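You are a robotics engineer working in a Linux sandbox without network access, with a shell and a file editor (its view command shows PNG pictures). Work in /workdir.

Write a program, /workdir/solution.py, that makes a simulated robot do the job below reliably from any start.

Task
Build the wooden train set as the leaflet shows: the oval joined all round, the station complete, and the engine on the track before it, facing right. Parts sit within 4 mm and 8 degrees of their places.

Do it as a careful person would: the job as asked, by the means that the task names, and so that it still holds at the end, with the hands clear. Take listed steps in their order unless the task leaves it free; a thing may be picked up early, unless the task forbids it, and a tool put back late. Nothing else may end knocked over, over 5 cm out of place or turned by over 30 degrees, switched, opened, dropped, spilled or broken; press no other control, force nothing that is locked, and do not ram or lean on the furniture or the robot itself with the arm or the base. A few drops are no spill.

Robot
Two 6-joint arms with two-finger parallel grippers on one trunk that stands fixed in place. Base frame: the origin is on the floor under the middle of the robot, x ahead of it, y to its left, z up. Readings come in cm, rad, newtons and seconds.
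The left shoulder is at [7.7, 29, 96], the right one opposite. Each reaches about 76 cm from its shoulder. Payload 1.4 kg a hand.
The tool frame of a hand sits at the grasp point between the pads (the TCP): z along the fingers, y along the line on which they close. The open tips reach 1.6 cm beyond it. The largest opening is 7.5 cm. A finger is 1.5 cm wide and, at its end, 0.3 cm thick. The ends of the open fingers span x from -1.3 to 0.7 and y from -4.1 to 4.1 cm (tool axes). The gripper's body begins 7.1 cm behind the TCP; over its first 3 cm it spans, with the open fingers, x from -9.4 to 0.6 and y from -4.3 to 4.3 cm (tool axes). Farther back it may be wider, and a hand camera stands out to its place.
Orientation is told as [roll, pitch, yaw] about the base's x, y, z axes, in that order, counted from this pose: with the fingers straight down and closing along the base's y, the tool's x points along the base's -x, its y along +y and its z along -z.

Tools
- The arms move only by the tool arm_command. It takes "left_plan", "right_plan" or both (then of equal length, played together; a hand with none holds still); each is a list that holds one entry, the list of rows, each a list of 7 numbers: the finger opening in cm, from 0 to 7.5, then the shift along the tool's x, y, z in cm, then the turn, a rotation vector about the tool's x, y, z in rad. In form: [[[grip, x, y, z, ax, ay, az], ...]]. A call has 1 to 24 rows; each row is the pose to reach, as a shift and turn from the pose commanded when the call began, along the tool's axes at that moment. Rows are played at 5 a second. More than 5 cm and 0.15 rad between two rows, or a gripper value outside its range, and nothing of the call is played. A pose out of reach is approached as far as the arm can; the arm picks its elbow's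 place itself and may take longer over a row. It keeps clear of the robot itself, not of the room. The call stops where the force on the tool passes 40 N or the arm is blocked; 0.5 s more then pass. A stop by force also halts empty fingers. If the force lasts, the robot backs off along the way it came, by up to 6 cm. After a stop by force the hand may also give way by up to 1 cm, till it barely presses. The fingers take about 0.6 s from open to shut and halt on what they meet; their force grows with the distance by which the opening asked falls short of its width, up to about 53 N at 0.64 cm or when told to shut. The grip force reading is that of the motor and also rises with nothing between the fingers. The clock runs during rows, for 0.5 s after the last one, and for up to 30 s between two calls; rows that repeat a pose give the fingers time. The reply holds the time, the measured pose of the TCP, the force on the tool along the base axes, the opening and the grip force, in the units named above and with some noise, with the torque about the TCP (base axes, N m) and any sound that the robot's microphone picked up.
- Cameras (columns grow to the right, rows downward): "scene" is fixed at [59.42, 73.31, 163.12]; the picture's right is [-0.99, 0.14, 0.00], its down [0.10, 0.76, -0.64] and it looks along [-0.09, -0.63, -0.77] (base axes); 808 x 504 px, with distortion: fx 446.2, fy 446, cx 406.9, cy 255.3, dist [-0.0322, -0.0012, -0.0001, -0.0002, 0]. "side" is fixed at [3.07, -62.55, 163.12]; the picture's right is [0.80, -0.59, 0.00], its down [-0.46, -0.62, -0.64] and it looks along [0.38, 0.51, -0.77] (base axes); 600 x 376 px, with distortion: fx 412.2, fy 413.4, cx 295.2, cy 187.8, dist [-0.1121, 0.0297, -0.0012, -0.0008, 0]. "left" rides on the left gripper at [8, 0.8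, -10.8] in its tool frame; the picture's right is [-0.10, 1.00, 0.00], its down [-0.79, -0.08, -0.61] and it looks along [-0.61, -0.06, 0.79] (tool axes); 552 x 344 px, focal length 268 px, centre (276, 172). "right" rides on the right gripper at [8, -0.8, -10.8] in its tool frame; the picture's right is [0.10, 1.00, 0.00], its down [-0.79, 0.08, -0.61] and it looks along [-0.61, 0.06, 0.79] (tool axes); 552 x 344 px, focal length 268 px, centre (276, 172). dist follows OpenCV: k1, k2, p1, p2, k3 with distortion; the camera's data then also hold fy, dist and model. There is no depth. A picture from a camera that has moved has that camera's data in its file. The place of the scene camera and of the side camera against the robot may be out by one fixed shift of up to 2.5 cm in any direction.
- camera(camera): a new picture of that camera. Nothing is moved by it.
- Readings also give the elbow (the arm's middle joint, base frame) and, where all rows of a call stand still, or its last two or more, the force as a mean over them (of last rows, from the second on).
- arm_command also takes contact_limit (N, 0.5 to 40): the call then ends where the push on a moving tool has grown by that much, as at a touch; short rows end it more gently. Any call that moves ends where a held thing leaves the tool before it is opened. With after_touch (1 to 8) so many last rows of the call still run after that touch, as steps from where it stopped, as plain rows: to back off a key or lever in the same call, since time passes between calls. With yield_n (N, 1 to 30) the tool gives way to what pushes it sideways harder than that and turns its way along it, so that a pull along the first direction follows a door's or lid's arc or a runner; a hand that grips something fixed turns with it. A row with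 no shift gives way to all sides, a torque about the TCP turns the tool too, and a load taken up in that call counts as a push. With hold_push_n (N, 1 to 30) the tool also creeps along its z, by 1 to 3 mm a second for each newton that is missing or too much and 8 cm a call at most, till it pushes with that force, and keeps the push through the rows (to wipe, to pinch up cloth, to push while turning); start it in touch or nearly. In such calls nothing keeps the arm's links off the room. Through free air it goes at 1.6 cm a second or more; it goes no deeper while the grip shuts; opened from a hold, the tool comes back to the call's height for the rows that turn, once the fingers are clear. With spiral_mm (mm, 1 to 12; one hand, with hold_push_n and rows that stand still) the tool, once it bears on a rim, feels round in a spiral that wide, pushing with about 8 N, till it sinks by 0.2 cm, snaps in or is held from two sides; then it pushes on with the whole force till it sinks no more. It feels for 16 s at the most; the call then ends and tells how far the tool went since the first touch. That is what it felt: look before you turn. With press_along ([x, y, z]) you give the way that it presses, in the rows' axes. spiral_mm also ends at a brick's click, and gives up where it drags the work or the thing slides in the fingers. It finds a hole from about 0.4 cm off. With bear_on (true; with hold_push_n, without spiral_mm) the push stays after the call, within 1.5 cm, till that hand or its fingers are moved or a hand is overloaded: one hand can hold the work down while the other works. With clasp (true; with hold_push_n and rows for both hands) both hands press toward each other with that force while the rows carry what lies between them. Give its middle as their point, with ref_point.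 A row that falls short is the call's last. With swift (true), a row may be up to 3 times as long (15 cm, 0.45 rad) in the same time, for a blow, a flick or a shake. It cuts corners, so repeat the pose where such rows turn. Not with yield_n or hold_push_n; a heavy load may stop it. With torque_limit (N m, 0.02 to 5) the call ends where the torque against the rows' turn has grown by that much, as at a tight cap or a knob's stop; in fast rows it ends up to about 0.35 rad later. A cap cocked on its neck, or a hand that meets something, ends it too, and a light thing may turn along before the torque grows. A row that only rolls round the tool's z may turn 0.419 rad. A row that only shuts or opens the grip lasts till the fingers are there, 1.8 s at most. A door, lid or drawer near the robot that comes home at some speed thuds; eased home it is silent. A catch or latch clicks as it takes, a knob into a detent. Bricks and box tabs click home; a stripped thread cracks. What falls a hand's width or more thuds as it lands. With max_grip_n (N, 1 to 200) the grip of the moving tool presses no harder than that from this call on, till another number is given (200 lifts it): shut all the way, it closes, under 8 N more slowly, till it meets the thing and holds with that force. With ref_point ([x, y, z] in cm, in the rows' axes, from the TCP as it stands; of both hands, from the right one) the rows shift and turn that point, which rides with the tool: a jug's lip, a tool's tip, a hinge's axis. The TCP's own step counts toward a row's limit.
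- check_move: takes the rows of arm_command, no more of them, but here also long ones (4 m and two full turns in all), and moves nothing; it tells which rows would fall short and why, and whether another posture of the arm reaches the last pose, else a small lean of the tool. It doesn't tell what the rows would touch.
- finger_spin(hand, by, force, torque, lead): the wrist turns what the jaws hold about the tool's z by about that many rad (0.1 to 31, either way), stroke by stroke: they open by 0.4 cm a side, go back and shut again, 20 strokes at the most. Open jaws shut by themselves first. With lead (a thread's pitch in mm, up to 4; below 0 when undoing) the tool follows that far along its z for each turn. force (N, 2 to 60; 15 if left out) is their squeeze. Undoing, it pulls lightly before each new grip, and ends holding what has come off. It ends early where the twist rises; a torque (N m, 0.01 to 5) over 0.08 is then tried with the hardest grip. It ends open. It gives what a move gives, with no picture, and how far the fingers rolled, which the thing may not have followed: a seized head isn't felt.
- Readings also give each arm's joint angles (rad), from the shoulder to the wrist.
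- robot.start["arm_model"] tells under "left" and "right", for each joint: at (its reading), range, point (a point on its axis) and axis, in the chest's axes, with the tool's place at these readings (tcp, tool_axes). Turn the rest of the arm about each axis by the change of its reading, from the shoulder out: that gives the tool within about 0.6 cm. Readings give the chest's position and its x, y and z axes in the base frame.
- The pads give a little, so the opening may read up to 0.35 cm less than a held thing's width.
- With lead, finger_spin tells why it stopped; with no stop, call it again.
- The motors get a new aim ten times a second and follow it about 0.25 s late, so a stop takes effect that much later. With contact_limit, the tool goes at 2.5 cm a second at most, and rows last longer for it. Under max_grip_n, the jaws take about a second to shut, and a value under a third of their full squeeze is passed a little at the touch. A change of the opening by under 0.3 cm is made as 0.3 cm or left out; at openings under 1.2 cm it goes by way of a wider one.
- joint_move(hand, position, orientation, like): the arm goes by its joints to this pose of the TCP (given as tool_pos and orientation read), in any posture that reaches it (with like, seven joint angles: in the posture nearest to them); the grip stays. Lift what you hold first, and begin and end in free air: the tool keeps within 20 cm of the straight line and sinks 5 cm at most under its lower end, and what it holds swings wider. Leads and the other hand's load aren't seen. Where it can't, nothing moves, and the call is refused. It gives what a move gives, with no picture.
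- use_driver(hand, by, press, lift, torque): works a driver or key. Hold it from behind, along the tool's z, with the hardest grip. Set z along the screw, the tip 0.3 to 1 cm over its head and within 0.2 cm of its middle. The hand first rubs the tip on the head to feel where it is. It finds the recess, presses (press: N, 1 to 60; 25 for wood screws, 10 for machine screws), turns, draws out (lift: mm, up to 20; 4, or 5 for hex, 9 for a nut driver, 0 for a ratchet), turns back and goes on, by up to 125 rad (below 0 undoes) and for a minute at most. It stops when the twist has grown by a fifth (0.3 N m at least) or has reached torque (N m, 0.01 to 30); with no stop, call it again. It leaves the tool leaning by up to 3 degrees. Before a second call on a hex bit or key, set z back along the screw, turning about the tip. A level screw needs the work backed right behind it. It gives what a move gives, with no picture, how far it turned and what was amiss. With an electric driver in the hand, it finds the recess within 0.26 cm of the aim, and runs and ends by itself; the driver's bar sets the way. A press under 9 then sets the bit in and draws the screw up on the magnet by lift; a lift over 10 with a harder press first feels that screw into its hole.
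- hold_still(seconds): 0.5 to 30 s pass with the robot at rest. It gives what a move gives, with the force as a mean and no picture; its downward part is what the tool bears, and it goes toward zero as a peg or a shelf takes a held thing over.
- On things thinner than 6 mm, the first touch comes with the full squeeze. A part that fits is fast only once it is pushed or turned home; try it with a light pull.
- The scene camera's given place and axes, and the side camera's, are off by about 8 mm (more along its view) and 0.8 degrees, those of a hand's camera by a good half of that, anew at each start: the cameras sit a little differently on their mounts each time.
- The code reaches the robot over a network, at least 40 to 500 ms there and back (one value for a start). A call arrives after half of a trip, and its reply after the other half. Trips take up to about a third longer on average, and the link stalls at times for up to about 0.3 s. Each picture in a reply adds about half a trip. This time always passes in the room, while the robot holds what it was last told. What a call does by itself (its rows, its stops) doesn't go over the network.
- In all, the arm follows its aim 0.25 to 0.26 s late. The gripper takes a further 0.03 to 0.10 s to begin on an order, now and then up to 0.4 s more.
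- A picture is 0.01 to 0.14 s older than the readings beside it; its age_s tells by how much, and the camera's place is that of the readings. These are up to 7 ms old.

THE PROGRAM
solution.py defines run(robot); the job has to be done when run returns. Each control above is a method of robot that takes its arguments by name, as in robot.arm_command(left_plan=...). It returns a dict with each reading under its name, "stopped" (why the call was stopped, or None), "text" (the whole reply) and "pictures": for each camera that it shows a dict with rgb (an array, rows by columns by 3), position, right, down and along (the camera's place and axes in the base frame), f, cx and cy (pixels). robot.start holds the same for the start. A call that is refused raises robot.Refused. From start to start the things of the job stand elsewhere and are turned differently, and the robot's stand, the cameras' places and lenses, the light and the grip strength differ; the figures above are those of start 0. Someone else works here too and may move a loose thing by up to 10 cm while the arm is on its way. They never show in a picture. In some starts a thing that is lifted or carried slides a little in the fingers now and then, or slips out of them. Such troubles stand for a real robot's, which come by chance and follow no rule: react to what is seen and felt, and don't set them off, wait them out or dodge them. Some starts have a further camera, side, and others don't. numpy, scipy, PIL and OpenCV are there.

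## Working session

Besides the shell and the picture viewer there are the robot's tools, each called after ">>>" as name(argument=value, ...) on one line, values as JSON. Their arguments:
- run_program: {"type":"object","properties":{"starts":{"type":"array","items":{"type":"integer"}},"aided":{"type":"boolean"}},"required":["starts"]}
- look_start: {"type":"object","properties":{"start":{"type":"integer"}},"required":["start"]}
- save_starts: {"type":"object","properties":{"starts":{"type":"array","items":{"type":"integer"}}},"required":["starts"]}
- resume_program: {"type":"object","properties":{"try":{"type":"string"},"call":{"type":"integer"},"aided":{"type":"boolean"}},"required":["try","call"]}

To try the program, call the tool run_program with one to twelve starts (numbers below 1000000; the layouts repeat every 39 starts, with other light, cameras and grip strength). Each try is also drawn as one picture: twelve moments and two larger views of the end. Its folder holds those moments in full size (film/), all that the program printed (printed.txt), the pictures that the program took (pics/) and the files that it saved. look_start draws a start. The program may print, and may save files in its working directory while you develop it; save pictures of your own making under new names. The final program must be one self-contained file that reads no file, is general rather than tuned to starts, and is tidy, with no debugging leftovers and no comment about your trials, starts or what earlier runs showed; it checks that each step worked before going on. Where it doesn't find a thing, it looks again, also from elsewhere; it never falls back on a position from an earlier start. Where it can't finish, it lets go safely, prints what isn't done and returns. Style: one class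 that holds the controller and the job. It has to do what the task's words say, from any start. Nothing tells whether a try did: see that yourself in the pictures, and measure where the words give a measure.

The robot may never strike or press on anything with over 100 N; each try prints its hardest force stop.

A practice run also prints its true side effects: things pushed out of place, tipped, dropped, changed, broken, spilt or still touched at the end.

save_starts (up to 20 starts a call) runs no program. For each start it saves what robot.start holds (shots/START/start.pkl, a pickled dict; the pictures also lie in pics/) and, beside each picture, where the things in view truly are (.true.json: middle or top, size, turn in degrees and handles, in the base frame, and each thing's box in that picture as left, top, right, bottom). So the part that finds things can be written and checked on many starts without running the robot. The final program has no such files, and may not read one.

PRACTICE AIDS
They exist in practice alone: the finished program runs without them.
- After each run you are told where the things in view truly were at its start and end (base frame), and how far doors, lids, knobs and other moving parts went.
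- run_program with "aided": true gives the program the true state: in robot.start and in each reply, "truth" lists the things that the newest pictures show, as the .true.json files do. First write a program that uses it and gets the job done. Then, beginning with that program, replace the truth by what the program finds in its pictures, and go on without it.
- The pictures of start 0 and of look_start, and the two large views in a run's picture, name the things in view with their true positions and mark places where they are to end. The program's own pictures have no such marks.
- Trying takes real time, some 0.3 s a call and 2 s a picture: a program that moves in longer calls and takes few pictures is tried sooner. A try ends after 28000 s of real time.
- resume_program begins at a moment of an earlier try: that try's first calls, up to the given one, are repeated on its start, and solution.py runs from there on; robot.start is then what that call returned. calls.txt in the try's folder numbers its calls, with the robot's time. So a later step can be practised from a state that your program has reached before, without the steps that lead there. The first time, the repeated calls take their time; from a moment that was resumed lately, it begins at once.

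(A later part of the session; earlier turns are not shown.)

```bash
cd /workdir && cat src/10_head* src/20_arm* src/30_models*
```

```text
"""Builds the wooden train set as its leaflet shows it.

The hand cameras fit models of the parts to the edges in their pictures. One Kalman filter holds
the places of all parts together with the errors of both arms and camera mounts, so every picture
also calibrates the robot. Each part is steered into its seat by sight and checked afterwards.

Lengths are in cm, angles in rad. The world frame is the base frame with z = 0 on the table top.
Poses are 4 x 4 matrices. A twist is a turn about the origin of a pose and a shift, in world axes.
"""
from collections import Counter
from itertools import product
from types import SimpleNamespace as Record

import cv2
import numpy as np
from scipy.linalg import block_diag
from scipy.spatial import ConvexHull
from scipy.spatial.transform import Rotation

PI = np.pi


# ------------------------------------------------------------------------------------------ poses

def turn(axis, angle):
    """The pose that is turned about axis 0, 1 or 2; an array of angles gives an array of poses."""
    angle = np.asarray(angle, float)
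    i, j = (axis + 1) % 3, (axis + 2) % 3
    pose = np.tile(np.eye(4), angle.shape + (1, 1))
    pose[..., i, i] = pose[..., j, j] = np.cos(angle)
    pose[..., j, i] = np.sin(angle)
    pose[..., i, j] = -np.sin(angle)
    return pose


def shift(x=0.0, y=0.0, z=0.0):
    vector = np.stack(np.broadcast_arrays(x, y, z), -1)
    pose = np.tile(np.eye(4), vector.shape[:-1] + (1, 1))
    pose[..., :3, 3] = vector
    return pose


def flat(x, y, yaw):
    return shift(x, y) @ turn(2, yaw)


def yaw_of(pose):
    return np.arctan2(pose[..., 1, 0], pose[..., 0, 0])


def wrap(angle, period=2 * PI):
    return (angle + period / 2) % period - period / 2


def inverse(pose):
    return np.linalg.inv(pose)


def carry(pose, points):
    """Points given in the frame of a pose (or of each of many poses), in the frame outside."""
    return np.asarray(points) @ np.swapaxes(pose[..., :3, :3], -1, -2) + pose[..., None, :3, 3]


def nudge(pose, twist):
    moved = pose.copy()
    moved[:3, :3] = Rotation.from_rotvec(twist[:3]).as_matrix() @ pose[:3, :3]
    moved[:3, 3] += twist[3:]
    return moved


def twist_to(goal, pose):
    spin = Rotation.from_matrix(goal[:3, :3] @ pose[:3, :3].T).as_rotvec()
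    return np.r_[spin, goal[:3, 3] - pose[:3, 3]]


def twists_about(axes, pivots, origin):
    """The twists at an origin (as columns) of unit turns about axes through pivots."""
    return np.vstack([axes.T, np.cross(axes, origin - pivots).T])


def frame_twists(pose, origin):
    """The twists at an origin of unit turns about and shifts along the axes of a pose."""
    axes = pose[:3, :3]
    return np.hstack([twists_about(axes.T, pose[:3, 3], origin), np.vstack([0 * axes, axes])])


def variances(*sigmas):
    return np.diag(np.hstack(sigmas) ** 2)


# ------------------------------------------------------------------------------------------- arms

TABLE_HEIGHT = 74.0
SIDES = {"left": 1, "right": -1}
DOWN = np.diag([-1.0, 1.0, -1.0, 1.0])
SHOULDER = np.array([6.0, 30.0, 96.0 - TABLE_HEIGHT])
SHOULDER_OFFSET, UPPER_ARM, FOREARM, WRIST = 2.0, 26.4, (24.5, 6.0), 7.4
HAND, REACH = (4.4, 16.63), 76.0
JOINT_LOW = np.array([-2.4, -1.45, 0.42, -1.48, 0.15, -2.0])
JOINT_HIGH = np.array([2.4, 1.95, 2.98, 1.48, 2.99, 2.0])
LINK_MASSES = np.array([1.5, 1.0, 0.45, 0.9])
DEAD_BAND = np.array([0.0027, 0.007, 0.0035, 0.0025, 0.0023, 0.0038])
JOINT_PLAY = np.array([0.0022, 0.0008, 0.0008, 0.0008, 0.0015, 0.0015])
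OFFSET_DRIFT, BENT_ELBOW = 0.0006, 0.95
TIP, FULL_OPENING = 1.6, 7.5

# The robot keeps its hands off its trunk, a slab between these corners, and off a ball at each
# shoulder. For that a hand counts as some balls: x, y, z and radius.
TRUNK, SHOULDER_RADIUS, BODY_GAP = ((-14.5, -41.5, 5.0), (14.5, 41.5, 11.4)), 4.0, 0.3
HAND_BALLS = np.array([(x, side * y, z, radius) for side in (-1, 1) for x, y, z, radius in (
    (-8.8, 4.6, -8.1, 3.5), (8.7, 0.6, -12.9, 2.8), (-2.2, 3.0, -5.8, 5.7), (-0.5, 3.7, -0.8, 3.3))])

# An arm's errors: offsets, sag per unit of load and present play of its joints; twists of its base
# and of its camera's mount.
OFFSETS, SAG, PLAY, BASE, MOUNT = (slice(6 * i, 6 * i + 6) for i in range(5))
ERROR_MEAN = np.r_[np.zeros(7), 0.0005, 0.0005, 0.01, 0.016, np.zeros(19)]
ERROR_SIGMA = np.r_[[0.025] * 6, 1e-6, 0.001, 0.0015, 0.006, 0.008, 1e-6, JOINT_PLAY,
                    0.012, 0.012, 0.005, 0.3, 0.3, 0.6, [0.007] * 3, 0.5, 0.5, 0.9]


def links(side, joints):
    """The frames after each joint and that of the tool, for one set of joint angles or many."""
    q = np.moveaxis(np.asarray(joints, float), -1, 0)
    frames = [shift(*SHOULDER * [1, side, 1]) @ turn(2, -side * q[0])]
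    for step in (shift(SHOULDER_OFFSET) @ turn(1, q[1]),
                 shift(z=UPPER_ARM) @ turn(1, q[2] - PI / 2),
                 shift(FOREARM[0], 0, FOREARM[1]) @ turn(1, q[3] - PI / 2),
                 shift(z=-WRIST) @ turn(0, side * (q[4] - PI / 2)),
                 turn(2, side * q[5]),
                 shift(-HAND[0], 0, -HAND[1]) @ DOWN):
        frames.append(frames[-1] @ step)
    return frames


def joint_axes(side, frames):
    """The axis of each joint and a point on it."""
    columns, signs = (2, 1, 1, 1, 0, 2), (-side, 1, 1, 1, side, side)
    axes = [sign * frame[:3, column] for frame, column, sign in zip(frames, columns, signs)]
    return np.array(axes), np.array([frame[:3, 3] for frame in frames[:6]])


def joint_loads(side, joints):
    """The torque of the arm's weight on each joint, in N m."""
    frames = links(side, joints)
    axes, pivots = joint_axes(side, frames)
    centres = np.array([pivots[1:3].mean(0), pivots[2:4].mean(0), pivots[4],
                        pivots[4] + 8 * frames[6][:3, 2]])
    weights = np.outer(LINK_MASSES, [0, 0, -0.0981])
    beyond = [np.array([1, 2, 3, 5]) >= joint for joint in range(6)]
    return np.array([np.cross(centres[borne] - pivot, weights[borne]).sum(0) @ axis
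                     for axis, pivot, borne in zip(axes, pivots, beyond)])


def solve_joints(side, tool):
    """The joint angles, elbow up, for a pose of the tool or many. Out of reach, the arm stretches
    toward it, with the elbow just beyond its limit."""
    wrist = carry(tool, [[-HAND[0], 0, -HAND[1]]])[..., 0, :] - SHOULDER * [1, side, 1]
    azimuth = np.arctan2(wrist[..., 1], wrist[..., 0])
    local = turn(2, -azimuth) @ tool @ DOWN
    pitch = np.arctan2(local[..., 0, 2], local[..., 2, 2])
    lean = -np.arcsin(np.clip(local[..., 1, 2], -1, 1))
    roll = np.arctan2(local[..., 1, 0], local[..., 1, 1])
    out = np.hypot(wrist[..., 0], wrist[..., 1]) - SHOULDER_OFFSET + WRIST * np.sin(pitch)
    up = wrist[..., 2] + WRIST * np.cos(pitch)
    forearm = np.hypot(*FOREARM)
    cosine = (out ** 2 + up ** 2 - UPPER_ARM ** 2 - forearm ** 2) / (2 * UPPER_ARM * forearm)
    bend = np.arccos(np.clip(cosine, -1, 0.985))
    shoulder = np.arctan2(out, up) - np.arctan2(forearm * np.sin(bend),
                                                UPPER_ARM + forearm * np.cos(bend))
    elbow = bend + np.arctan2(FOREARM[1], FOREARM[0])
    return np.stack([-side * azimuth, shoulder, elbow, wrap(pitch - shoulder - elbow + PI),
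                     PI / 2 + side * lean, side * roll], -1)


def tool_at(side, joints):
    return links(side, joints)[6]


def body_room(side, joints):
    """How far a hand is from the robot's own body."""
    frames = links(side, joints)
    centres = carry(frames[6], HAND_BALLS[:, :3])
    trunk = np.linalg.norm(centres - centres.clip(*TRUNK), axis=-1)
    shoulder = np.linalg.norm(centres - frames[1][..., None, :3, 3], axis=-1) - SHOULDER_RADIUS
    return (np.minimum(trunk, shoulder) - HAND_BALLS[:, 3]).min(-1)


def joint_room(joints):
    """How far the joints are from their limits."""
    return np.minimum(joints - JOINT_LOW, JOINT_HIGH - joints).min(-1)


def awkwardness(side, joints):
    """A cost for being near a joint's limit, the robot's body or full stretch."""
    room, body = joint_room(joints), body_room(side, joints)
    costs = 0.06 / np.minimum(room, body / 16).clip(0.025) + 2 * (BENT_ELBOW - joints[..., 2]).clip(0)
    return np.where((room > 0.05) & (body > BODY_GAP), costs, np.inf)


# ------------------------------------------------------------------------------ shapes of the parts

WOOD, BLUE, RED, WHITE, YELLOW, BLACK, LEAF, BARK, CLOTH = range(9)
# For each paint: a mix of red, green and blue, and the least value that this has on the paint, in
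# the open and in the shadow of a hand.
PAINT_MIX = np.array([[1, 0, 0], [0, 0, 1], [1, -1, 0], [0.5, -0.85, 0.5], [1, 0, -1],
                      [-0.2, -0.7, -0.1], [-1.7, 1.3, 0], [1.2, -1.2, 0]], np.float32)
PAINT_LEAST = np.array([[95, 90, 15, 0, 40, -125, 10, -12], [43, 40, 2, -2, 12, -125, -12, -12]])
# Mixes for brightness and for the two ways in which a colour can differ from that of the cloth.
TONES = np.array([[0.25, 0.5, 0.25], [1.5, -1.17, 0], [0, -1.02, 1.5]], np.float32)
CLOTH_COLOUR = np.array([90, 115, 78], np.float32)
SIGHT, HAND_SHADOW, SHADED_WOOD = 58.0, 21.0, 125

TRACK_TOP, TRACK_WIDTH, HALF_STRAIGHT, RADIUS, HALF_BEND = 1.2, 4.0, 7.2, 10.0, PI / 8
JOINT_CENTRE, PEG, NECK, SOCKET, SLOT, END_GAP = 1.15, 0.577, 0.32, 0.7, 0.42, 0.02
RAILS = ((-2.0, 1), (-1.6, -1), (-1.0, 1), (1.0, -1), (1.6, 1), (2.0, -1))
PLATFORM_TOP, PLATFORM, LEDGE = 1.8, (9.2, 2.6, 11.6), 6.5
HOLE, HOLE_DEPTH, GROOVE, ROOF_SOCKET = 0.8, 1.3, 0.3, 0.8
POST_HOLES, TREE_HOLES, SIGNAL_HOLE = ((-3, 6), (3, 6)), ((-7.5, 10), (7.5, 10)), (7.5, 4)
RED_LAMP = np.array([0, -0.75, 6.15])
TILTS, ROUND = np.radians([0, 10, 20, -15, 32, -32, 44, -46, 50, 56, 62]), 12
SKEWS = (0.0, -0.3, 0.3, -0.5, 0.5, -0.65, 0.65)


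def solid(paint, points):
    """A convex body: its corners and the planes that bound it."""
    hull = ConvexHull(points)
    return Record(paint=paint, points=hull.points[hull.vertices],
                  planes=np.unique(hull.equations.round(5), axis=0))


def block(paint, xs, ys, zs, bevel=0.0):
    corners = np.array(list(product(xs, ys, zs)), float)
    inward = bevel * np.sign(corners.mean(0) - corners)
    return solid(paint, np.vstack([corners + inward * (1 - axis) for axis in np.eye(3)]))


def lathe(paint, profile, pose=np.eye(4)):
    """A body of revolution about the z axis of a pose, from pairs of radius and height."""
    angles = np.arange(20) * PI / 10
    return solid(paint, carry(pose, [(1.008 * radius * np.cos(a), 1.008 * radius * np.sin(a), z)
                                     for radius, z in profile for a in angles]))


def line(start, end):
    """Samples of an edge that has the face on its left: x, y and the outward normal."""
    start, span = np.array(start, float), np.subtract(end, start)
    length = np.linalg.norm(span)
    count = max(1, round(length / 0.22) - 1)
    points = start + np.outer(np.arange(1, count + 1) / (count + 1), span)
    return np.c_[points, np.tile([span[1] / length, -span[0] / length], (count, 1))]


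def arc(centre, radius, first, last):
    angles = np.linspace(first, last, round(abs(last - first) * radius / 0.22) + 1)[1:-1]
    radial = np.c_[np.cos(angles), np.sin(angles)]
    return np.c_[centre + radius * radial, np.sign(last - first) * radial]


def lay(samples, pose, height, paint, worth=1):
    """Edge samples in the plane z = height of a pose: point and outward normal, both in space,
    the paint of their face, and their worth in telling whether a model fits."""
    return np.c_[carry(pose, np.c_[samples[:, :2], np.full(len(samples), height)]),
                 samples[:, 2:] @ pose[:3, :2].T, np.tile([paint, worth], (len(samples), 1))]


def along_track(kind, distance):
    """The pose on the centre line of a piece of track at a distance from its middle."""
    if kind == "curve":
        return shift(y=RADIUS) @ turn(2, distance / RADIUS) @ shift(y=-RADIUS)
    return shift(distance)


def track_end(kind, sign):
    """The peg end (sign 1) or the socket end (sign -1) of a piece of track."""
    return along_track(kind, sign * (RADIUS * HALF_BEND if kind == "curve" else HALF_STRAIGHT))


def track_edges(kind):
    if kind == "curve":
        rails = [arc((0, RADIUS), RADIUS - y, -PI / 2 - way * HALF_BEND, -PI / 2 + way * HALF_BEND)
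                 for y, way in RAILS]
    else:
        rails = [line((-way * HALF_STRAIGHT, y), (way * HALF_STRAIGHT, y)) for y, way in RAILS]
    edges = [lay(np.vstack(rails), np.eye(4), TRACK_TOP, WOOD)]
    for sign, radius, half in ((1, PEG, NECK), (-1, SOCKET, SLOT)):
        spans = ((-2, -1.6), (-1, -half), (half, 1), (1.6, 2))
        faces = [line(*[(-sign * END_GAP, y) for y in span[::sign]]) for span in spans]
        sides = [line(*[(x, side * half) for x in (0, 0.6)[::-side * sign]]) for side in (-1, 1)]
        head = arc((JOINT_CENTRE, 0), radius, -2.5 * sign, 2.5 * sign)
        edges += [lay(np.vstack(faces + sides), track_end(kind, sign), TRACK_TOP, WOOD),
                  lay(head, track_end(kind, sign), TRACK_TOP, WOOD, len(edges[0]) / 40)]
    return np.vstack(edges)


def track_solids(kind):
    count = 3 if kind == "curve" else 1
    half = RADIUS * HALF_BEND if kind == "curve" else HALF_STRAIGHT
    section = list(product([0], (-2, 2), (0, TRACK_TOP)))
    cuts = carry(along_track(kind, np.linspace(-half, half, 2 * count + 1)), section)
    peg = carry(track_end(kind, 1), [(x, side * y, z) for x, y in ((0, NECK), (1.2, PEG), (1.7, 0.2))
                                     for side in (-1, 1) for z in (0, TRACK_TOP)])
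    bodies = [cuts[2 * i:2 * i + 3].reshape(-1, 3) for i in range(count)]
    return [solid(WOOD, points) for points in bodies + [peg]]


def platform_edges():
    half, front, back = PLATFORM
    corners = [(LEDGE, 2), (LEDGE, front), (half, front), (half, back), (-half, back),
               (-half, front), (-LEDGE, front), (-LEDGE, 2)]
    rims = [arc(hole, HOLE, 2 * PI, 0) for hole in POST_HOLES + TREE_HOLES + (SIGNAL_HOLE,)]
    sides = [line(*pair) for pair in zip(corners, corners[1:])]
    return lay(np.vstack(rims + sides), np.eye(4), PLATFORM_TOP, BLUE)


def dowel(paint, height):
    return lathe(paint, ((0.65, 0), (0.75, 0.1), (0.75, height - 0.1), (0.65, height)))


def engine_solids():
    wheels = [lathe(BLACK, ((1.0, -0.2), (1.0, 0.2)), shift(x, y, 1.0) @ turn(0, PI / 2))
              for x, y in product((-2.1, 2.1), (-1.3, 1.3))]
    boiler = ((1.0, -0.65), (1.15, -0.5), (1.15, 3.25), (1.0, 3.4))
    return wheels + [block(BLACK, (-3.6, 3.6), (-0.9, 0.9), (0.6, 2.1), 0.1),
                     block(RED, (-3.62, -0.87), (-1.4, 1.4), (2.1, 4.7), 0.19),
                     lathe(RED, boiler, shift(z=3.0) @ turn(1, PI / 2)),
                     lathe(BLACK, ((0.49, 4.1), (0.49, 5.22), (0.41, 5.3)), shift(2.3))]


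def grasp(width, sites, sides, tilts=TILTS, skew=0.0, extra=0.0):
    """A way to hold a part: its grips, which are poses of the tool in the part's frame, and their
    costs. The fingertips stand at a site (a pose and its cost), come from one of so many sides,
    and tilt about the closing line. Fingers that come askew swing the part round as they close."""
    choices = list(product(sites, range(sides), tilts))
    grips = [site @ turn(2, 2 * PI * side / sides)
             @ shift(0.3 * np.sin(tilt), 0, 0.45 * abs(np.sin(tilt)))
             @ turn(1, -tilt) @ DOWN @ shift(0.1, 0, -TIP) for (site, _), side, tilt in choices]
    swings = [site @ turn(2, skew) @ inverse(site) for (site, _), _, _ in choices]
    costs = [extra + cost + 2.5 * abs(tilt) for (_, cost), _, tilt in choices]
    return Record(width=width, opening=min(width + 1.4 + 3.5 * abs(skew), FULL_OPENING), skew=skew,
                  grips=np.array(grips), swings=np.array(swings), costs=np.array(costs),
                  sites=np.array([site[:3, 3] for site, _ in sites]))


def flat_grasps(width, sites, sides, tilts=TILTS, ends=()):
    """The plain grasp of a part with flat sides, and spare ones: askew, or at its very ends."""
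    return [grasp(width, sites, sides, tilts)] + [
        grasp(width, [*sites, *ends], sides, tilts, skew, 1.5 + 2 * abs(skew)) for skew in SKEWS]


def bar_grasps(kind, width, distances, end):
    sites = [(along_track(kind, distance) @ shift(z=0.2), 0.15 * abs(distance))
             for distance in distances]
    ends = [(along_track(kind, distance) @ shift(z=0.2), 2.0) for distance in (-end, end)]
    return flat_grasps(width, sites, 2, TILTS[:9], ends)


def model(solids, key, grasps=(), count=1, folds=1, edges=None):
    """A kind of part: its bodies, the paint to look for, its grasps (the first being the one to
    seat it with), how many the set has, in how many turns it looks the same, and the edges of its
    top faces if these are to be fitted instead of its outline."""
    points = np.vstack([body.points for body in solids])
    low, high = points.min(0), points.max(0)
    grid = [np.linspace(low[i], high[i], int((high - low)[i] / 1.3) + 2) for i in (0, 1)]
    return Record(solids=solids, key=key, grasps=grasps, count=count, folds=folds, edges=edges,
                  points=points, centre=(low + high) / 2, sole=np.array(list(product(*grid, [0.0]))))


MODELS = {
    "station": model(
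        track_solids("straight")
        + [block(BLUE, (-PLATFORM[0], PLATFORM[0]), PLATFORM[1:], (0, PLATFORM_TOP)),
           block(BLUE, (-LEDGE, LEDGE), (2, PLATFORM[1]), (0, PLATFORM_TOP))],
        BLUE, [grasp(4.35, [(shift(0, 6, PLATFORM_TOP - 0.5) @ turn(2, PI / 2), 0)], 2, TILTS[:4])],
        edges=np.vstack([track_edges("straight"), platform_edges()])),
    "curve": model(track_solids("curve"), WOOD, bar_grasps("curve", 4.0, range(-2, 3), 3.0),
                   count=8, edges=track_edges("curve")),
    "straight": model(track_solids("straight"), WOOD,
                      bar_grasps("straight", 4.0, range(-4, 5, 2), 5.8), edges=track_edges("straight")),
    "engine": model(engine_solids(), RED, flat_grasps(2.8, [(shift(-2.2, 0, 2.9), 0)], 2)),
    "roof": model([solid(RED, [(x, side * y, z) for x, side in product((-4.8, 4.8), (-1, 1))
                               for y, z in ((2.1, 0), (2.1, 1.2), (0, 2.6))])],
                  RED, bar_grasps("roof", 4.2, (-2, 0, 2), 3.4), folds=2),
    "signal": model([dowel(YELLOW, 4.1), block(BLACK, (-0.75, 0.75), (-0.75, 0.75), (4, 7), 0.13)],
                    YELLOW, flat_grasps(1.5, [(shift(z=4.8), 0)], 4)),
    "post": model([dowel(WHITE, 6.0)], WHITE, [grasp(1.5, [(shift(z=4.0), 0)], ROUND)], count=2,
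                  folds=ROUND),
    "tree": model([dowel(BARK, 2.7),
                   lathe(LEAF, ((1.38, 2.6), (1.57, 2.83), (1.49, 4.08), (0.29, 6.6)))],
                  LEAF, [grasp(3.15, [(shift(z=2.2), 0)], ROUND)], count=2, folds=ROUND),
}


def toppled(kind, upright, width, places, spare=()):
    """The model of a part that lies on its side, given the pose of its upright model then."""
    solids = [solid(body.paint, carry(upright, body.points)) for body in MODELS[kind].solids]
    sites = [(shift(x, 0, z), 0) for x, z in places]
    shape = model(solids, MODELS[kind].key, [*flat_grasps(width, sites, 2, TILTS[:9]), *spare])
    shape.upright = upright
    return shape


BY_THE_TRUNK = grasp(1.5, [(shift(1.0, 0, 1.0) @ turn(2, PI), 2.0)], 1, TILTS[[0, 1, 3, 5]])
TOPPLED = {
    "signal": toppled("signal", shift(z=0.75) @ turn(1, PI / 2), 1.5, ((2.6, 0.2), (5.0, 0.2))),
    "post": toppled("post", shift(z=0.75) @ turn(1, PI / 2), 1.5, ((2.6, 0.2), (4.4, 0.2))),
    "tree": toppled("tree", shift(z=1.75) @ turn(1, PI / 2 + 0.064), 3.15, ((2.9, 0.6),),
                    [BY_THE_TRUNK]),
}


# ------------------------------------------------------------------------------- shape of the hand

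# Sections of a finger from its tip up: z in the tool's frame, x of its back edge, and how far its
# inner and outer faces lie beyond half the opening. All have the same front edge.
FINGER = np.array([(1.5, -0.46, 0, 0.27), (0.9, -1.07, 0, 0.46), (-0.9, -2.67, 0.06, 0.76),
                   (-2.6, -4.42, 0.22, 1.46), (-4.6, -6.2, 0.3, 2.31), (-5.6, -7.2, 0.3, 2.7)])
FINGER_FRONT, CAMERA = 0.52, (8.0, 0.0, -10.8)


def finger_corners(section, opening, side):
    z, back, inner, outer = section
    return [(x, side * (opening / 2 + y), z) for x, y in
            ((back, inner), (FINGER_FRONT, inner), (FINGER_FRONT, outer), (back, inner + 0.2))]


def finger_solids(opening):
    return [solid(BLACK, finger_corners(low, opening, side) + finger_corners(high, opening, side))
            for side in (-1, 1) for low, high in zip(FINGER, FINGER[1:])]


def palm_solid(opening):
    half = max(4.3, opening / 2 + 2.8)
    return block(BLACK, (-9.4, 1.0), (-half, half), (-8.5, -6.2))


def hand_points(opening):
    """Points all over the lower side of a hand, its camera and its wrist."""
    heights = np.r_[np.arange(TIP, -1, -0.4), np.arange(-1.3, -5.6, -0.8)]
    sections = np.c_[heights, np.array([np.interp(-heights, -FINGER[:, 0], column)
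                                        for column in FINGER.T[1:]]).T]
    corners = np.array([finger_corners(section, opening, side)
                        for section in sections for side in (-1, 1)])
    half = max(4.3, opening / 2 + 3.0)
    palm = list(product(np.linspace(-9.7, 1, 9), np.linspace(-half, half, 10), [-5.6]))
    camera = CAMERA + np.array(list(product((-1.6, 0, 1.6), (-2.2, 0, 2.2), (-1.6, 1.6))))
    wrist = list(product((-10.5, 2), (-6, 6), (-13, -20, -28)))
    return np.vstack([corners[:, [0, 1, 2]].reshape(-1, 3), corners.mean(1), palm, camera, wrist])
```

```bash
cd /workdir && cat src/40_vision* src/45_leaflet*
```

```text
# --------------------------------------------------------------------------------------- pictures

GUESS_SPREAD = variances(0.05, 0.05, 0.15, 1.0, 1.0, 0.5)
SEAT_SPREAD = variances(0.02, 0.02, 0.04, 0.25, 0.25, 0.1)


def cloth_colour(rgb):
    """The usual colour of the table's green cloth in a picture, or None if it shows too little."""
    pixels = cv2.blur(rgb, (5, 5))[::3, ::3].reshape(-1, 3).astype(np.float32)
    green = (pixels[:, 1] > 1.1 * pixels[:, [0, 2]].max(1)) & (pixels[:, 1] > 25)
    return np.median(pixels[green], 0) if green.mean() > 0.1 else None


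def paint_labels(colour):
    """The paint of each pixel of a picture that is balanced on the cloth; -1 for none."""
    red, green, blue = cv2.split(colour + 6)
    warm, cold = np.log(red / green), np.log(blue / green)
    rules = {
        RED: ((warm > 0.55) & (cold > -0.25) | (warm > 0.9)) & (red > 60),
        YELLOW: (warm > 0) & (warm < 0.5) & (cold < -0.74) & (red > 90),
        WOOD: (warm > 0.02) & (warm < 0.55) & (cold < -0.22) & (red > 50),
        BLUE: (cold > 0.05) & (warm < -0.02) & (green > 65),
        WHITE: (abs(warm - 0.04) < 0.16) & (cold > -0.2) & (green > 120),
        LEAF: (warm < -0.46) & (green > 45),
        CLOTH: (warm < -0.1) & (cold < -0.18) & (green > 30),
        BLACK: green < 70,
    }
    return np.select(list(rules.values()), list(rules), -1).astype(np.int8)


def project(view, points):
    local = (points - view.pose[:3, 3]) @ view.pose[:3, :3]
    return view.focal * local[..., :2] / np.maximum(local[..., 2:], 0.5) + view.centre


def rays(view, pixels):
    """Directions through pixels, scaled to a depth of 1."""
    local = np.c_[(np.atleast_2d(pixels) - view.centre) / view.focal, np.ones(np.size(pixels) // 2)]
    return local @ view.pose[:3, :3].T


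def depth(view, points):
    return (points - view.pose[:3, 3]) @ view.pose[:3, 2]


def at_height(view, pixel, height):
    """Where the ray through a pixel comes down to a height."""
    ray, eye = rays(view, pixel)[0], view.pose[:3, 3]
    return eye + ray * (height - eye[2]) / min(ray[2], -0.05)


def lookup(image, pixels, outside):
    """The values of an image at pixels."""
    column, row = np.moveaxis(np.rint(pixels).astype(int), -1, 0)
    inside = (column > 1) & (row > 1) & (column < image.shape[1] - 2) & (row < image.shape[0] - 2)
    return np.where(inside, image[row * inside, column * inside], outside)


def entry_depths(view, solids, pose, pixels):
    """For each pixel and each solid, the depth at which the ray enters it, or infinity."""
    planes = np.vstack([body.planes for body in solids])
    starts = np.cumsum([0] + [len(body.planes) for body in solids[:-1]])
    eye = carry(inverse(pose), [view.pose[:3, 3]])[0]
    rate = rays(view, pixels) @ pose[:3, :3] @ planes[:, :3].T
    crossing = -(planes[:, :3] @ eye + planes[:, 3]) / np.where(rate == 0, 1e-9, rate)
    enter = np.maximum.reduceat(np.where(rate < 0, crossing, -np.inf), starts, 1)
    leave = np.minimum.reduceat(np.where(rate >= 0, crossing, np.inf), starts, 1)
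    return np.where((enter < leave) & (enter > 0), enter, np.inf)


def fill(canvas, pixels, value):
    hull = cv2.convexHull(np.rint(np.clip(pixels, -3000, 3000) * 8).astype(np.int32))
    cv2.fillConvexPoly(canvas, hull, value, shift=3)


def grow(mask, pixels):
    return cv2.dilate(mask.astype(np.uint8), np.ones((2 * pixels + 1,) * 2, np.uint8)) > 0


def cover(view, solids, pose):
    """The mask of the pixels that solids cover."""
    canvas = np.zeros(view.labels.shape, np.uint8)
    for body in solids:
        fill(canvas, project(view, carry(pose, body.points)), 1)
    return canvas > 0


def outline(view, solids, pose):
    """The edges that solids show where their outlines part one paint from another."""
    found = []
    for index, body in enumerate(solids):
        points = carry(pose, body.points)
        pixels = project(view, points)
        ring = cv2.convexHull(pixels.astype(np.float32), returnPoints=False).ravel()
        ring = np.r_[ring, ring[0]]
        spans = np.diff(pixels[ring], axis=0)
        lengths = np.linalg.norm(spans, axis=1) + 1e-9
        ends = np.cumsum(lengths)
        marks = np.arange(1.0, ends[-1], max(2.0, ends[-1] / 140))
        side = np.searchsorted(ends, marks)
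        rest = ((ends[side] - marks) / lengths[side])[:, None]
        found.append(np.c_[rest * points[ring[side]] + (1 - rest) * points[ring[side + 1]],
                           spans[side][:, ::-1] * [1, -1] / lengths[side, None],
                           np.full(len(side), index)])
    found = np.vstack(found)
    points, normals, owners = found[:, :3], found[:, 3:5], found[:, 5].astype(int)
    paints = np.array([body.paint for body in solids])
    if len(solids) > 1:
        pixels, others = project(view, points), owners[:, None] != np.arange(len(solids))
        before = entry_depths(view, solids, pose, pixels) < depth(view, points)[:, None] - 0.04
        beside = np.isfinite(entry_depths(view, solids, pose, pixels + 1.5 * normals))
        keep = ~(others & (before | beside & (paints == paints[owners, None]))).any(1)
        points, normals, owners = points[keep], normals[keep], owners[keep]
    return points, normals, paints[owners], np.ones(len(points))


def model_edges(view, shape, pose):
    """Points on the edges that a model shows: with normals in the picture, paints and worth."""
    if shape.edges is None:
        return outline(view, shape.solids, pose)
    edges = shape.edges[::1 + int(depth(view, pose[:3, 3]) > 28)]
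    points = carry(pose, edges[:, :3])
    tangents = np.cross([0, 0, 1], edges[:, 3:6]) @ pose[:3, :3].T
    pixels = project(view, points)
    normals = (project(view, points + 0.01 * tangents) - pixels)[:, ::-1] * [-1, 1]
    normals /= np.linalg.norm(normals, axis=1, keepdims=True) + 1e-12
    keep = entry_depths(view, shape.solids[-2:], pose, pixels).min(1) > depth(view, points) - 0.25
    return points[keep], normals[keep], edges[keep, 6].astype(int), edges[keep, 7]


def in_sight(view, points, others):
    """Which points are in the picture and not behind the gripper or others (solids and pose)."""
    pixels, depths = project(view, points), depth(view, points)
    seen = ~lookup(view.hidden, pixels, True) & (depths > 3)
    for solids, pose in others:
        if seen.any():
            seen[seen] = entry_depths(view, solids, pose, pixels[seen]).min(1) > depths[seen] - 0.25
    return seen


def best_peaks(slope, offsets, allowed, reach):
    """In each row of slopes, the offset of the allowed peak that is both high and near, or NaN."""
    before, here, after = slope[:, :-2], slope[:, 1:-1], slope[:, 2:]
    peaks = (here >= before) & (here > after) & (here > 4.5) & (abs(offsets) <= reach) & allowed
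    merit = np.where(peaks, np.sqrt(abs(here)) * np.exp(-0.7 * (offsets / reach) ** 2), 0)
    best = np.arange(len(slope)), merit.argmax(1)
    bend = np.minimum(before[best] - 2 * here[best] + after[best], -1e-6)
    fine = offsets[best[1]] + 0.25 * (before[best] - after[best]) / bend
    return np.where(merit[best] > 0, fine, np.nan)


def find_edges(view, points, normals, paints, reach):
    """Along each normal, how far off the paint ends in the picture; NaN where it does not.

    Top faces and black end where their mix falls, other paints at any change of colour, though
    leaves not at a mere shadow. Shaded wood may be no brighter than the cloth; it then ends where
    its hue does."""
    pixels = project(view, points)
    least = PAINT_LEAST[(depth(view, points) < HAND_SHADOW).astype(int), paints]
    steps = np.arange(-np.ceil(reach) - 3, np.ceil(reach) + 3.1, 0.5)
    grid = (pixels[:, None] + steps[:, None] * normals[:, None]).astype(np.float32)
    aside = (0.8 * normals[:, None, ::-1] * [1, -1]).astype(np.float32)
    colours = sum(cv2.remap(view.colour, grid + k * aside, None, cv2.INTER_LINEAR,
                            borderMode=cv2.BORDER_REPLICATE) for k in (-1, 0, 1)) / 3
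    level = np.einsum("nsc,nc->ns", colours, PAINT_MIX[paints])
    falls = (colours[:, 2:-4] - colours[:, 4:-2]) @ TONES.T
    slope = np.where(np.isin(paints, (WOOD, BLUE, BLACK))[:, None],
                     level[:, 2:-4] - level[:, 4:-2], np.linalg.norm(falls, axis=2))
    painted = level[:, 1:-7] > least[:, None]
    hue = np.log((colours[..., 0] + 6) / (colours[..., 1] + 6))
    painted &= (paints != LEAF)[:, None] | (hue[:, 6:-2] - hue[:, 2:-6] > 0.06)
    found = best_peaks(slope, steps[4:-4], painted, reach)
    shaded = painted & (level[:, 1:-7] < SHADED_WOOD) & (paints == WOOD)[:, None]
    return np.where(np.isnan(found), best_peaks(falls[..., 1], steps[4:-4], shaded, reach), found)


def edge_motion(view, points, normals, origin):
    """How far edges move along their normals in the picture for unit twists at an origin."""
    pull = np.c_[normals * view.focal, -((project(view, points) - view.centre) * normals).sum(1)]
    pull = pull @ view.pose[:3, :3].T / depth(view, points)[:, None]
    return np.c_[np.cross(points - origin, pull), pull]


def fit_model(view, shape, expected, spread, others=(), start=None, reach=4.0):
    """Lays a model on the edges in a picture, given its expected pose and that twist's covariance.

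    Gives the pose, what the edges alone say about it (information and pull, for twists from the
    expected pose), the share of the edges in sight and the share of those that were found."""
    pose = expected if start is None else start
    prior = np.linalg.inv(block_diag(spread, 0.2 ** 2))
    swell = 0.0
    for reach in np.maximum(reach * np.array([1, 0.8, 0.55, 0.35, 0.2]), 1.6):
        points, normals, paints, worth = model_edges(view, shape, pose)
        seen = in_sight(view, points, others)
        if seen.sum() < 12:
            return None
        sight, worth = worth[seen].sum() / worth.sum(), worth[seen]
        points, normals, paints = points[seen], normals[seen], paints[seen]
        offsets = find_edges(view, points, normals, paints, reach)
        found = np.isfinite(offsets)
        if found.sum() < 8:
            return Record(pose=pose, sight=sight, quality=0.0, matches=0, surprise=0.0)
        motion = np.c_[edge_motion(view, points, normals, pose[:3, 3]), np.ones(len(points))][found]
        here = np.r_[twist_to(pose, expected), 0]
        wanted = offsets[found] + motion @ here
        twist = np.r_[here[:6], swell]
        for scale in np.maximum(reach * np.array([0.5, 0.3, 0.2, 0.15]), 0.3):
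            weights = 1 / (1 + ((wanted - motion @ twist) / scale) ** 2) ** 2 / 0.45 ** 2
            information = motion.T @ (weights[:, None] * motion)
            pull = motion.T @ (weights * wanted)
            twist = np.linalg.solve(information + prior, pull)
        pose, swell = nudge(expected, twist[:6]), twist[6]
    matches = worth[found][abs(wanted - motion @ twist) < 0.7]
    share = information[:6, 6] / (information[6, 6] + prior[6, 6])
    return Record(pose=pose, information=information[:6, :6] - np.outer(share, information[6, :6]),
                  pull=pull[:6] - share * pull[6], sight=sight, matches=len(matches),
                  quality=matches.sum() / worth.sum(),
                  surprise=twist[:6] @ prior[:6, :6] @ twist[:6])


def match_template(view, shape, pose, mask, reach):
    """Slides the key paint of a model over a mask of that paint, by up to reach pixels.

    Gives how well they overlap at best and the pose, at the same height, for that place."""
    bodies = sorted(shape.solids, key=lambda body: -depth(view, carry(pose, body.points)).mean())
    corners = project(view, carry(pose, shape.points))
    low = np.floor(corners.min(0)).astype(int) - 4
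    size = np.ceil(corners.max(0)).astype(int) + 5 - low
    if size.max() > 500:
        return 0.0, pose
    canvas = np.zeros(size[::-1], np.uint8)
    for body in bodies:
        fill(canvas, project(view, carry(pose, body.points)) - low, int(body.paint == shape.key))
    window = np.array([[1, 0, reach - low[0]], [0, 1, reach - low[1]]], np.float32)
    painted, clear = (cv2.warpAffine(image.astype(np.uint8), window, tuple(size + 2 * reach),
                                     flags=cv2.INTER_NEAREST) for image in (mask, ~view.hidden))
    common, around, visible = (
        cv2.matchTemplate(image, template.astype(np.uint8), cv2.TM_CCORR)
        for image, template in ((painted, canvas), (painted, grow(canvas, 3)), (clear, canvas)))
    overlap = common / (0.85 * visible + 0.15 * canvas.sum() + around - common + 1)
    row, column = np.unravel_index(overlap.argmax(), overlap.shape)
    centre = carry(pose, [shape.centre])[0]
    moved = at_height(view, project(view, centre) + [column - reach, row - reach], centre[2])
    return overlap.max(), shift(*moved - centre) @ pose


def refit(view, shape, expected, spread, others, slacks, least):
    """Fits a model at its expected pose, and with more and more slack till it fits well.

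    Gives the best fit that has the least quality, or None, and how well its paint overlapped."""
    best, overlap, across = None, None, view.pose[:3, :2]
    scale, mask = view.focal / depth(view, carry(expected, [shape.centre])[0]), view.labels == shape.key
    for slack in slacks:
        wider = spread + np.diag(np.square(slack)[[0, 0, 1, 2, 2, 3]])
        reach = 2.5 * scale * np.sqrt(np.trace(across.T @ wider[3:, 3:] @ across) / 2)
        for searching in (False, True)[:1 + (reach > 5 and len(slacks) > 1)]:
            start = expected
            if searching:
                overlap, start = match_template(view, shape, expected, mask, min(int(reach), 60))
            fit = fit_model(view, shape, expected, wider, others, start, np.clip(reach, 3, 6))
            if fit and fit.quality > least and fit.matches > 20 and fit.surprise < 30:
                best, fit.slack, least = fit, slack, fit.quality + 0.12
                if fit.quality > 0.78:
                    return best, overlap
    return best, match_template(view, shape, expected, mask, 5)[0] if overlap is None else overlap


def blobs(mask, ground, unknown):
    """The connected patches of a mask that have cloth round a good part of their border."""
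    count, index, boxes, centres = cv2.connectedComponentsWithStats(mask.astype(np.uint8))
    for label in range(1, count):
        left, top, width, height, area = boxes[label]
        if area >= 25:
            window = np.s_[max(top - 6, 0):top + height + 6, max(left - 6, 0):left + width + 6]
            patch = index[window] == label
            border = grow(patch, 5) & ~grow(patch, 2) & ~unknown[window]
            if ground[window][border].sum() > 0.3 * border.sum():
                yield Record(centre=centres[label], area=area, size=max(width, height))


def overlap_in_picture(a, b):
    return (a.min(0) < b.max(0)).all() and (b.min(0) < a.max(0)).all()


def guess_poses(view, shape, mask, blob, ground):
    """The few level poses at a height in which a model best covers a patch of its paint."""
    place = at_height(view, blob.centre, ground + shape.centre[2])
    size = np.ptp(shape.points, axis=0).max() * view.focal / depth(view, place)
    if (np.linalg.norm(place - view.pose[:3, 3]) > SIGHT or not 0.3 * size < blob.size < 2.5 * size
            or blob.area < 0.04 * size ** 2):
        return []
    yaws = np.arange(0, 2 * PI / shape.folds if shape.folds < ROUND else 0.1, PI / 12)
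    poses = shift(*place) @ turn(2, yaws) @ shift(*-shape.centre)
    guesses = [match_template(view, shape, pose, mask, int(0.4 * size) + 4) for pose in poses]
    overlaps = np.array([overlap for overlap, _ in guesses])
    peaks = overlaps >= np.maximum(np.roll(overlaps, 1), np.roll(overlaps, -1)).clip(0.45)
    return [guesses[index][1] for index in np.argsort(-overlaps) if peaks[index]][:3]


# --------------------------------------------------------------------- charts of the table from above

CELL, CORNER, GRID = 0.25, np.array([-10.0, -90.0]), (480, 720)


def cells(points):
    """The rows and columns of the chart under points."""
    index = np.rint((points[..., :2] - CORNER) / CELL).astype(int)
    return index[..., 0].clip(0, GRID[0] - 1), index[..., 1].clip(0, GRID[1] - 1)


def seen_from_above(view, mask):
    """A mask of a picture, laid on the table."""
    to_world = np.array([[0, CELL, CORNER[0]], [CELL, 0, CORNER[1]], [0, 0, 0]])
    to_world[:, 2] -= view.pose[:3, 3]
    lens = np.array([[view.focal, 0, view.centre[0]], [0, view.focal, view.centre[1]], [0, 0, 1]])
    chart = cv2.warpPerspective(mask.astype(np.uint8), lens @ view.pose[:3, :3].T @ to_world,
                                GRID[::-1], flags=cv2.INTER_NEAREST | cv2.WARP_INVERSE_MAP)
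    near = np.zeros(GRID, np.uint8)
    ahead = view.pose[:3, 3] + 20 * view.pose[:3, 2]
    cv2.circle(near, tuple(map(int, cells(ahead)[::-1])), int(52 / CELL), 1, -1)
    return (chart & near) > 0



def relief(placed):
    """A chart of the heights of some shapes, each given with its pose."""
    bodies = [carry(pose, body.points) for shape, pose in placed for body in shape.solids]
    chart = np.zeros(GRID, np.float32)
    for points in sorted(bodies, key=lambda points: points[:, 2].max()):
        fill(chart, ((points[:, :2] - CORNER) / CELL)[:, ::-1], points[:, 2].max())
    return chart


def widen(chart, margin):
    size = 2 * round(margin / CELL) + 1
    return cv2.dilate(chart, cv2.getStructuringElement(cv2.MORPH_ELLIPSE, (size, size)))


def clearance(chart, poses, points):
    """How far some points in the frame of a pose, or of each of many, stay above a chart."""
    points = carry(poses, points)
    return (points[..., 2] - chart[cells(points)]).min(-1)


# ------------------------------------------------------------------------------------ the leaflet

JOINT_SLACK, ENTRY_SLACK, POST_TOP = 0.045, 0.075, PLATFORM_TOP - HOLE_DEPTH + 6.0


def joined(kind, previous, pose, slack=JOINT_SLACK):
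    """The pose of a piece of track that goes straight on from the peg of another."""
    return pose @ track_end(previous, 1) @ shift(slack) @ inverse(track_end(kind, -1))


def leaflet():
    """The steps in their order. Each has a kind of part, its pose in the station's frame, and the
    height over that pose at which it enters its seat."""
    steps = [("station", np.eye(4), 0.0)]
    for kind in ["curve"] * 4 + ["straight"] + ["curve"] * 4:
        steps.append((kind, joined(kind, *steps[-1][:2]), TRACK_TOP))
    steps.append(("engine", shift(z=TRACK_TOP - GROOVE), GROOVE))
    holes = (SIGNAL_HOLE,) + TREE_HOLES + POST_HOLES
    for kind, hole in zip(("signal", "tree", "tree", "post", "post"), holes):
        steps.append((kind, shift(*hole, PLATFORM_TOP - HOLE_DEPTH), HOLE_DEPTH))
    steps.append(("roof", shift(0, POST_HOLES[0][1], POST_TOP - ROOF_SOCKET), ROOF_SOCKET))
    return [Record(index=index, kind=kind, shape=MODELS[kind], pose=pose, entry=entry,
                   track=kind in ("curve", "straight"))
            for index, (kind, pose, entry) in enumerate(steps)]


STEPS = leaflet()
OVAL = STEPS[:10]


def alike(shape, pose):
    """The poses in which a part looks the same as in a given one."""
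    return pose @ turn(2, 2 * PI * np.arange(shape.folds) / shape.folds)


def joint_centre(kind, sign):
    """The middle of the peg (sign 1) or the socket (sign -1) of a piece of track."""
    return track_end(kind, sign) @ shift(JOINT_CENTRE)


def laid_on(anchors, targets):
    """The motion on the table that lays two points as well as it can on two others."""
    (x, y), (u, v) = (points[1, :2] - points[0, :2] for points in (anchors, targets))
    return (flat(*targets.mean(0)[:2], np.arctan2(v, u) - np.arctan2(y, x))
            @ shift(*-anchors.mean(0)[:2]))


def nearest_alike(shape, goal, pose):
    """Of the poses that look like a goal, the one that is turned most like a pose."""
    if shape.folds == ROUND:
        return shift(*goal[:3, 3]) @ turn(2, yaw_of(pose))
    goals = alike(shape, goal)
    return goals[abs(wrap(yaw_of(goals) - yaw_of(pose))).argmin()]


def misfit(shape, pose, goal):
    """How far a part is from a goal: sideways, in height, in its turn and in its tilt."""
    goal = nearest_alike(shape, goal, pose)
    ends = np.outer((-1, 1), (0.3 * np.ptp(shape.points[:, 0]), 0, 0))
    gaps = carry(pose, ends) - carry(goal, ends)
    return Record(side=np.linalg.norm(gaps[:, :2], axis=1).max(), height=gaps[:, 2].max(),
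                  middle=np.linalg.norm(gaps[:, :2].mean(0)),
                  yaw=abs(wrap(yaw_of(pose) - yaw_of(goal))),
                  tilt=np.arccos(min(pose[2, 2], 1.0)))
```

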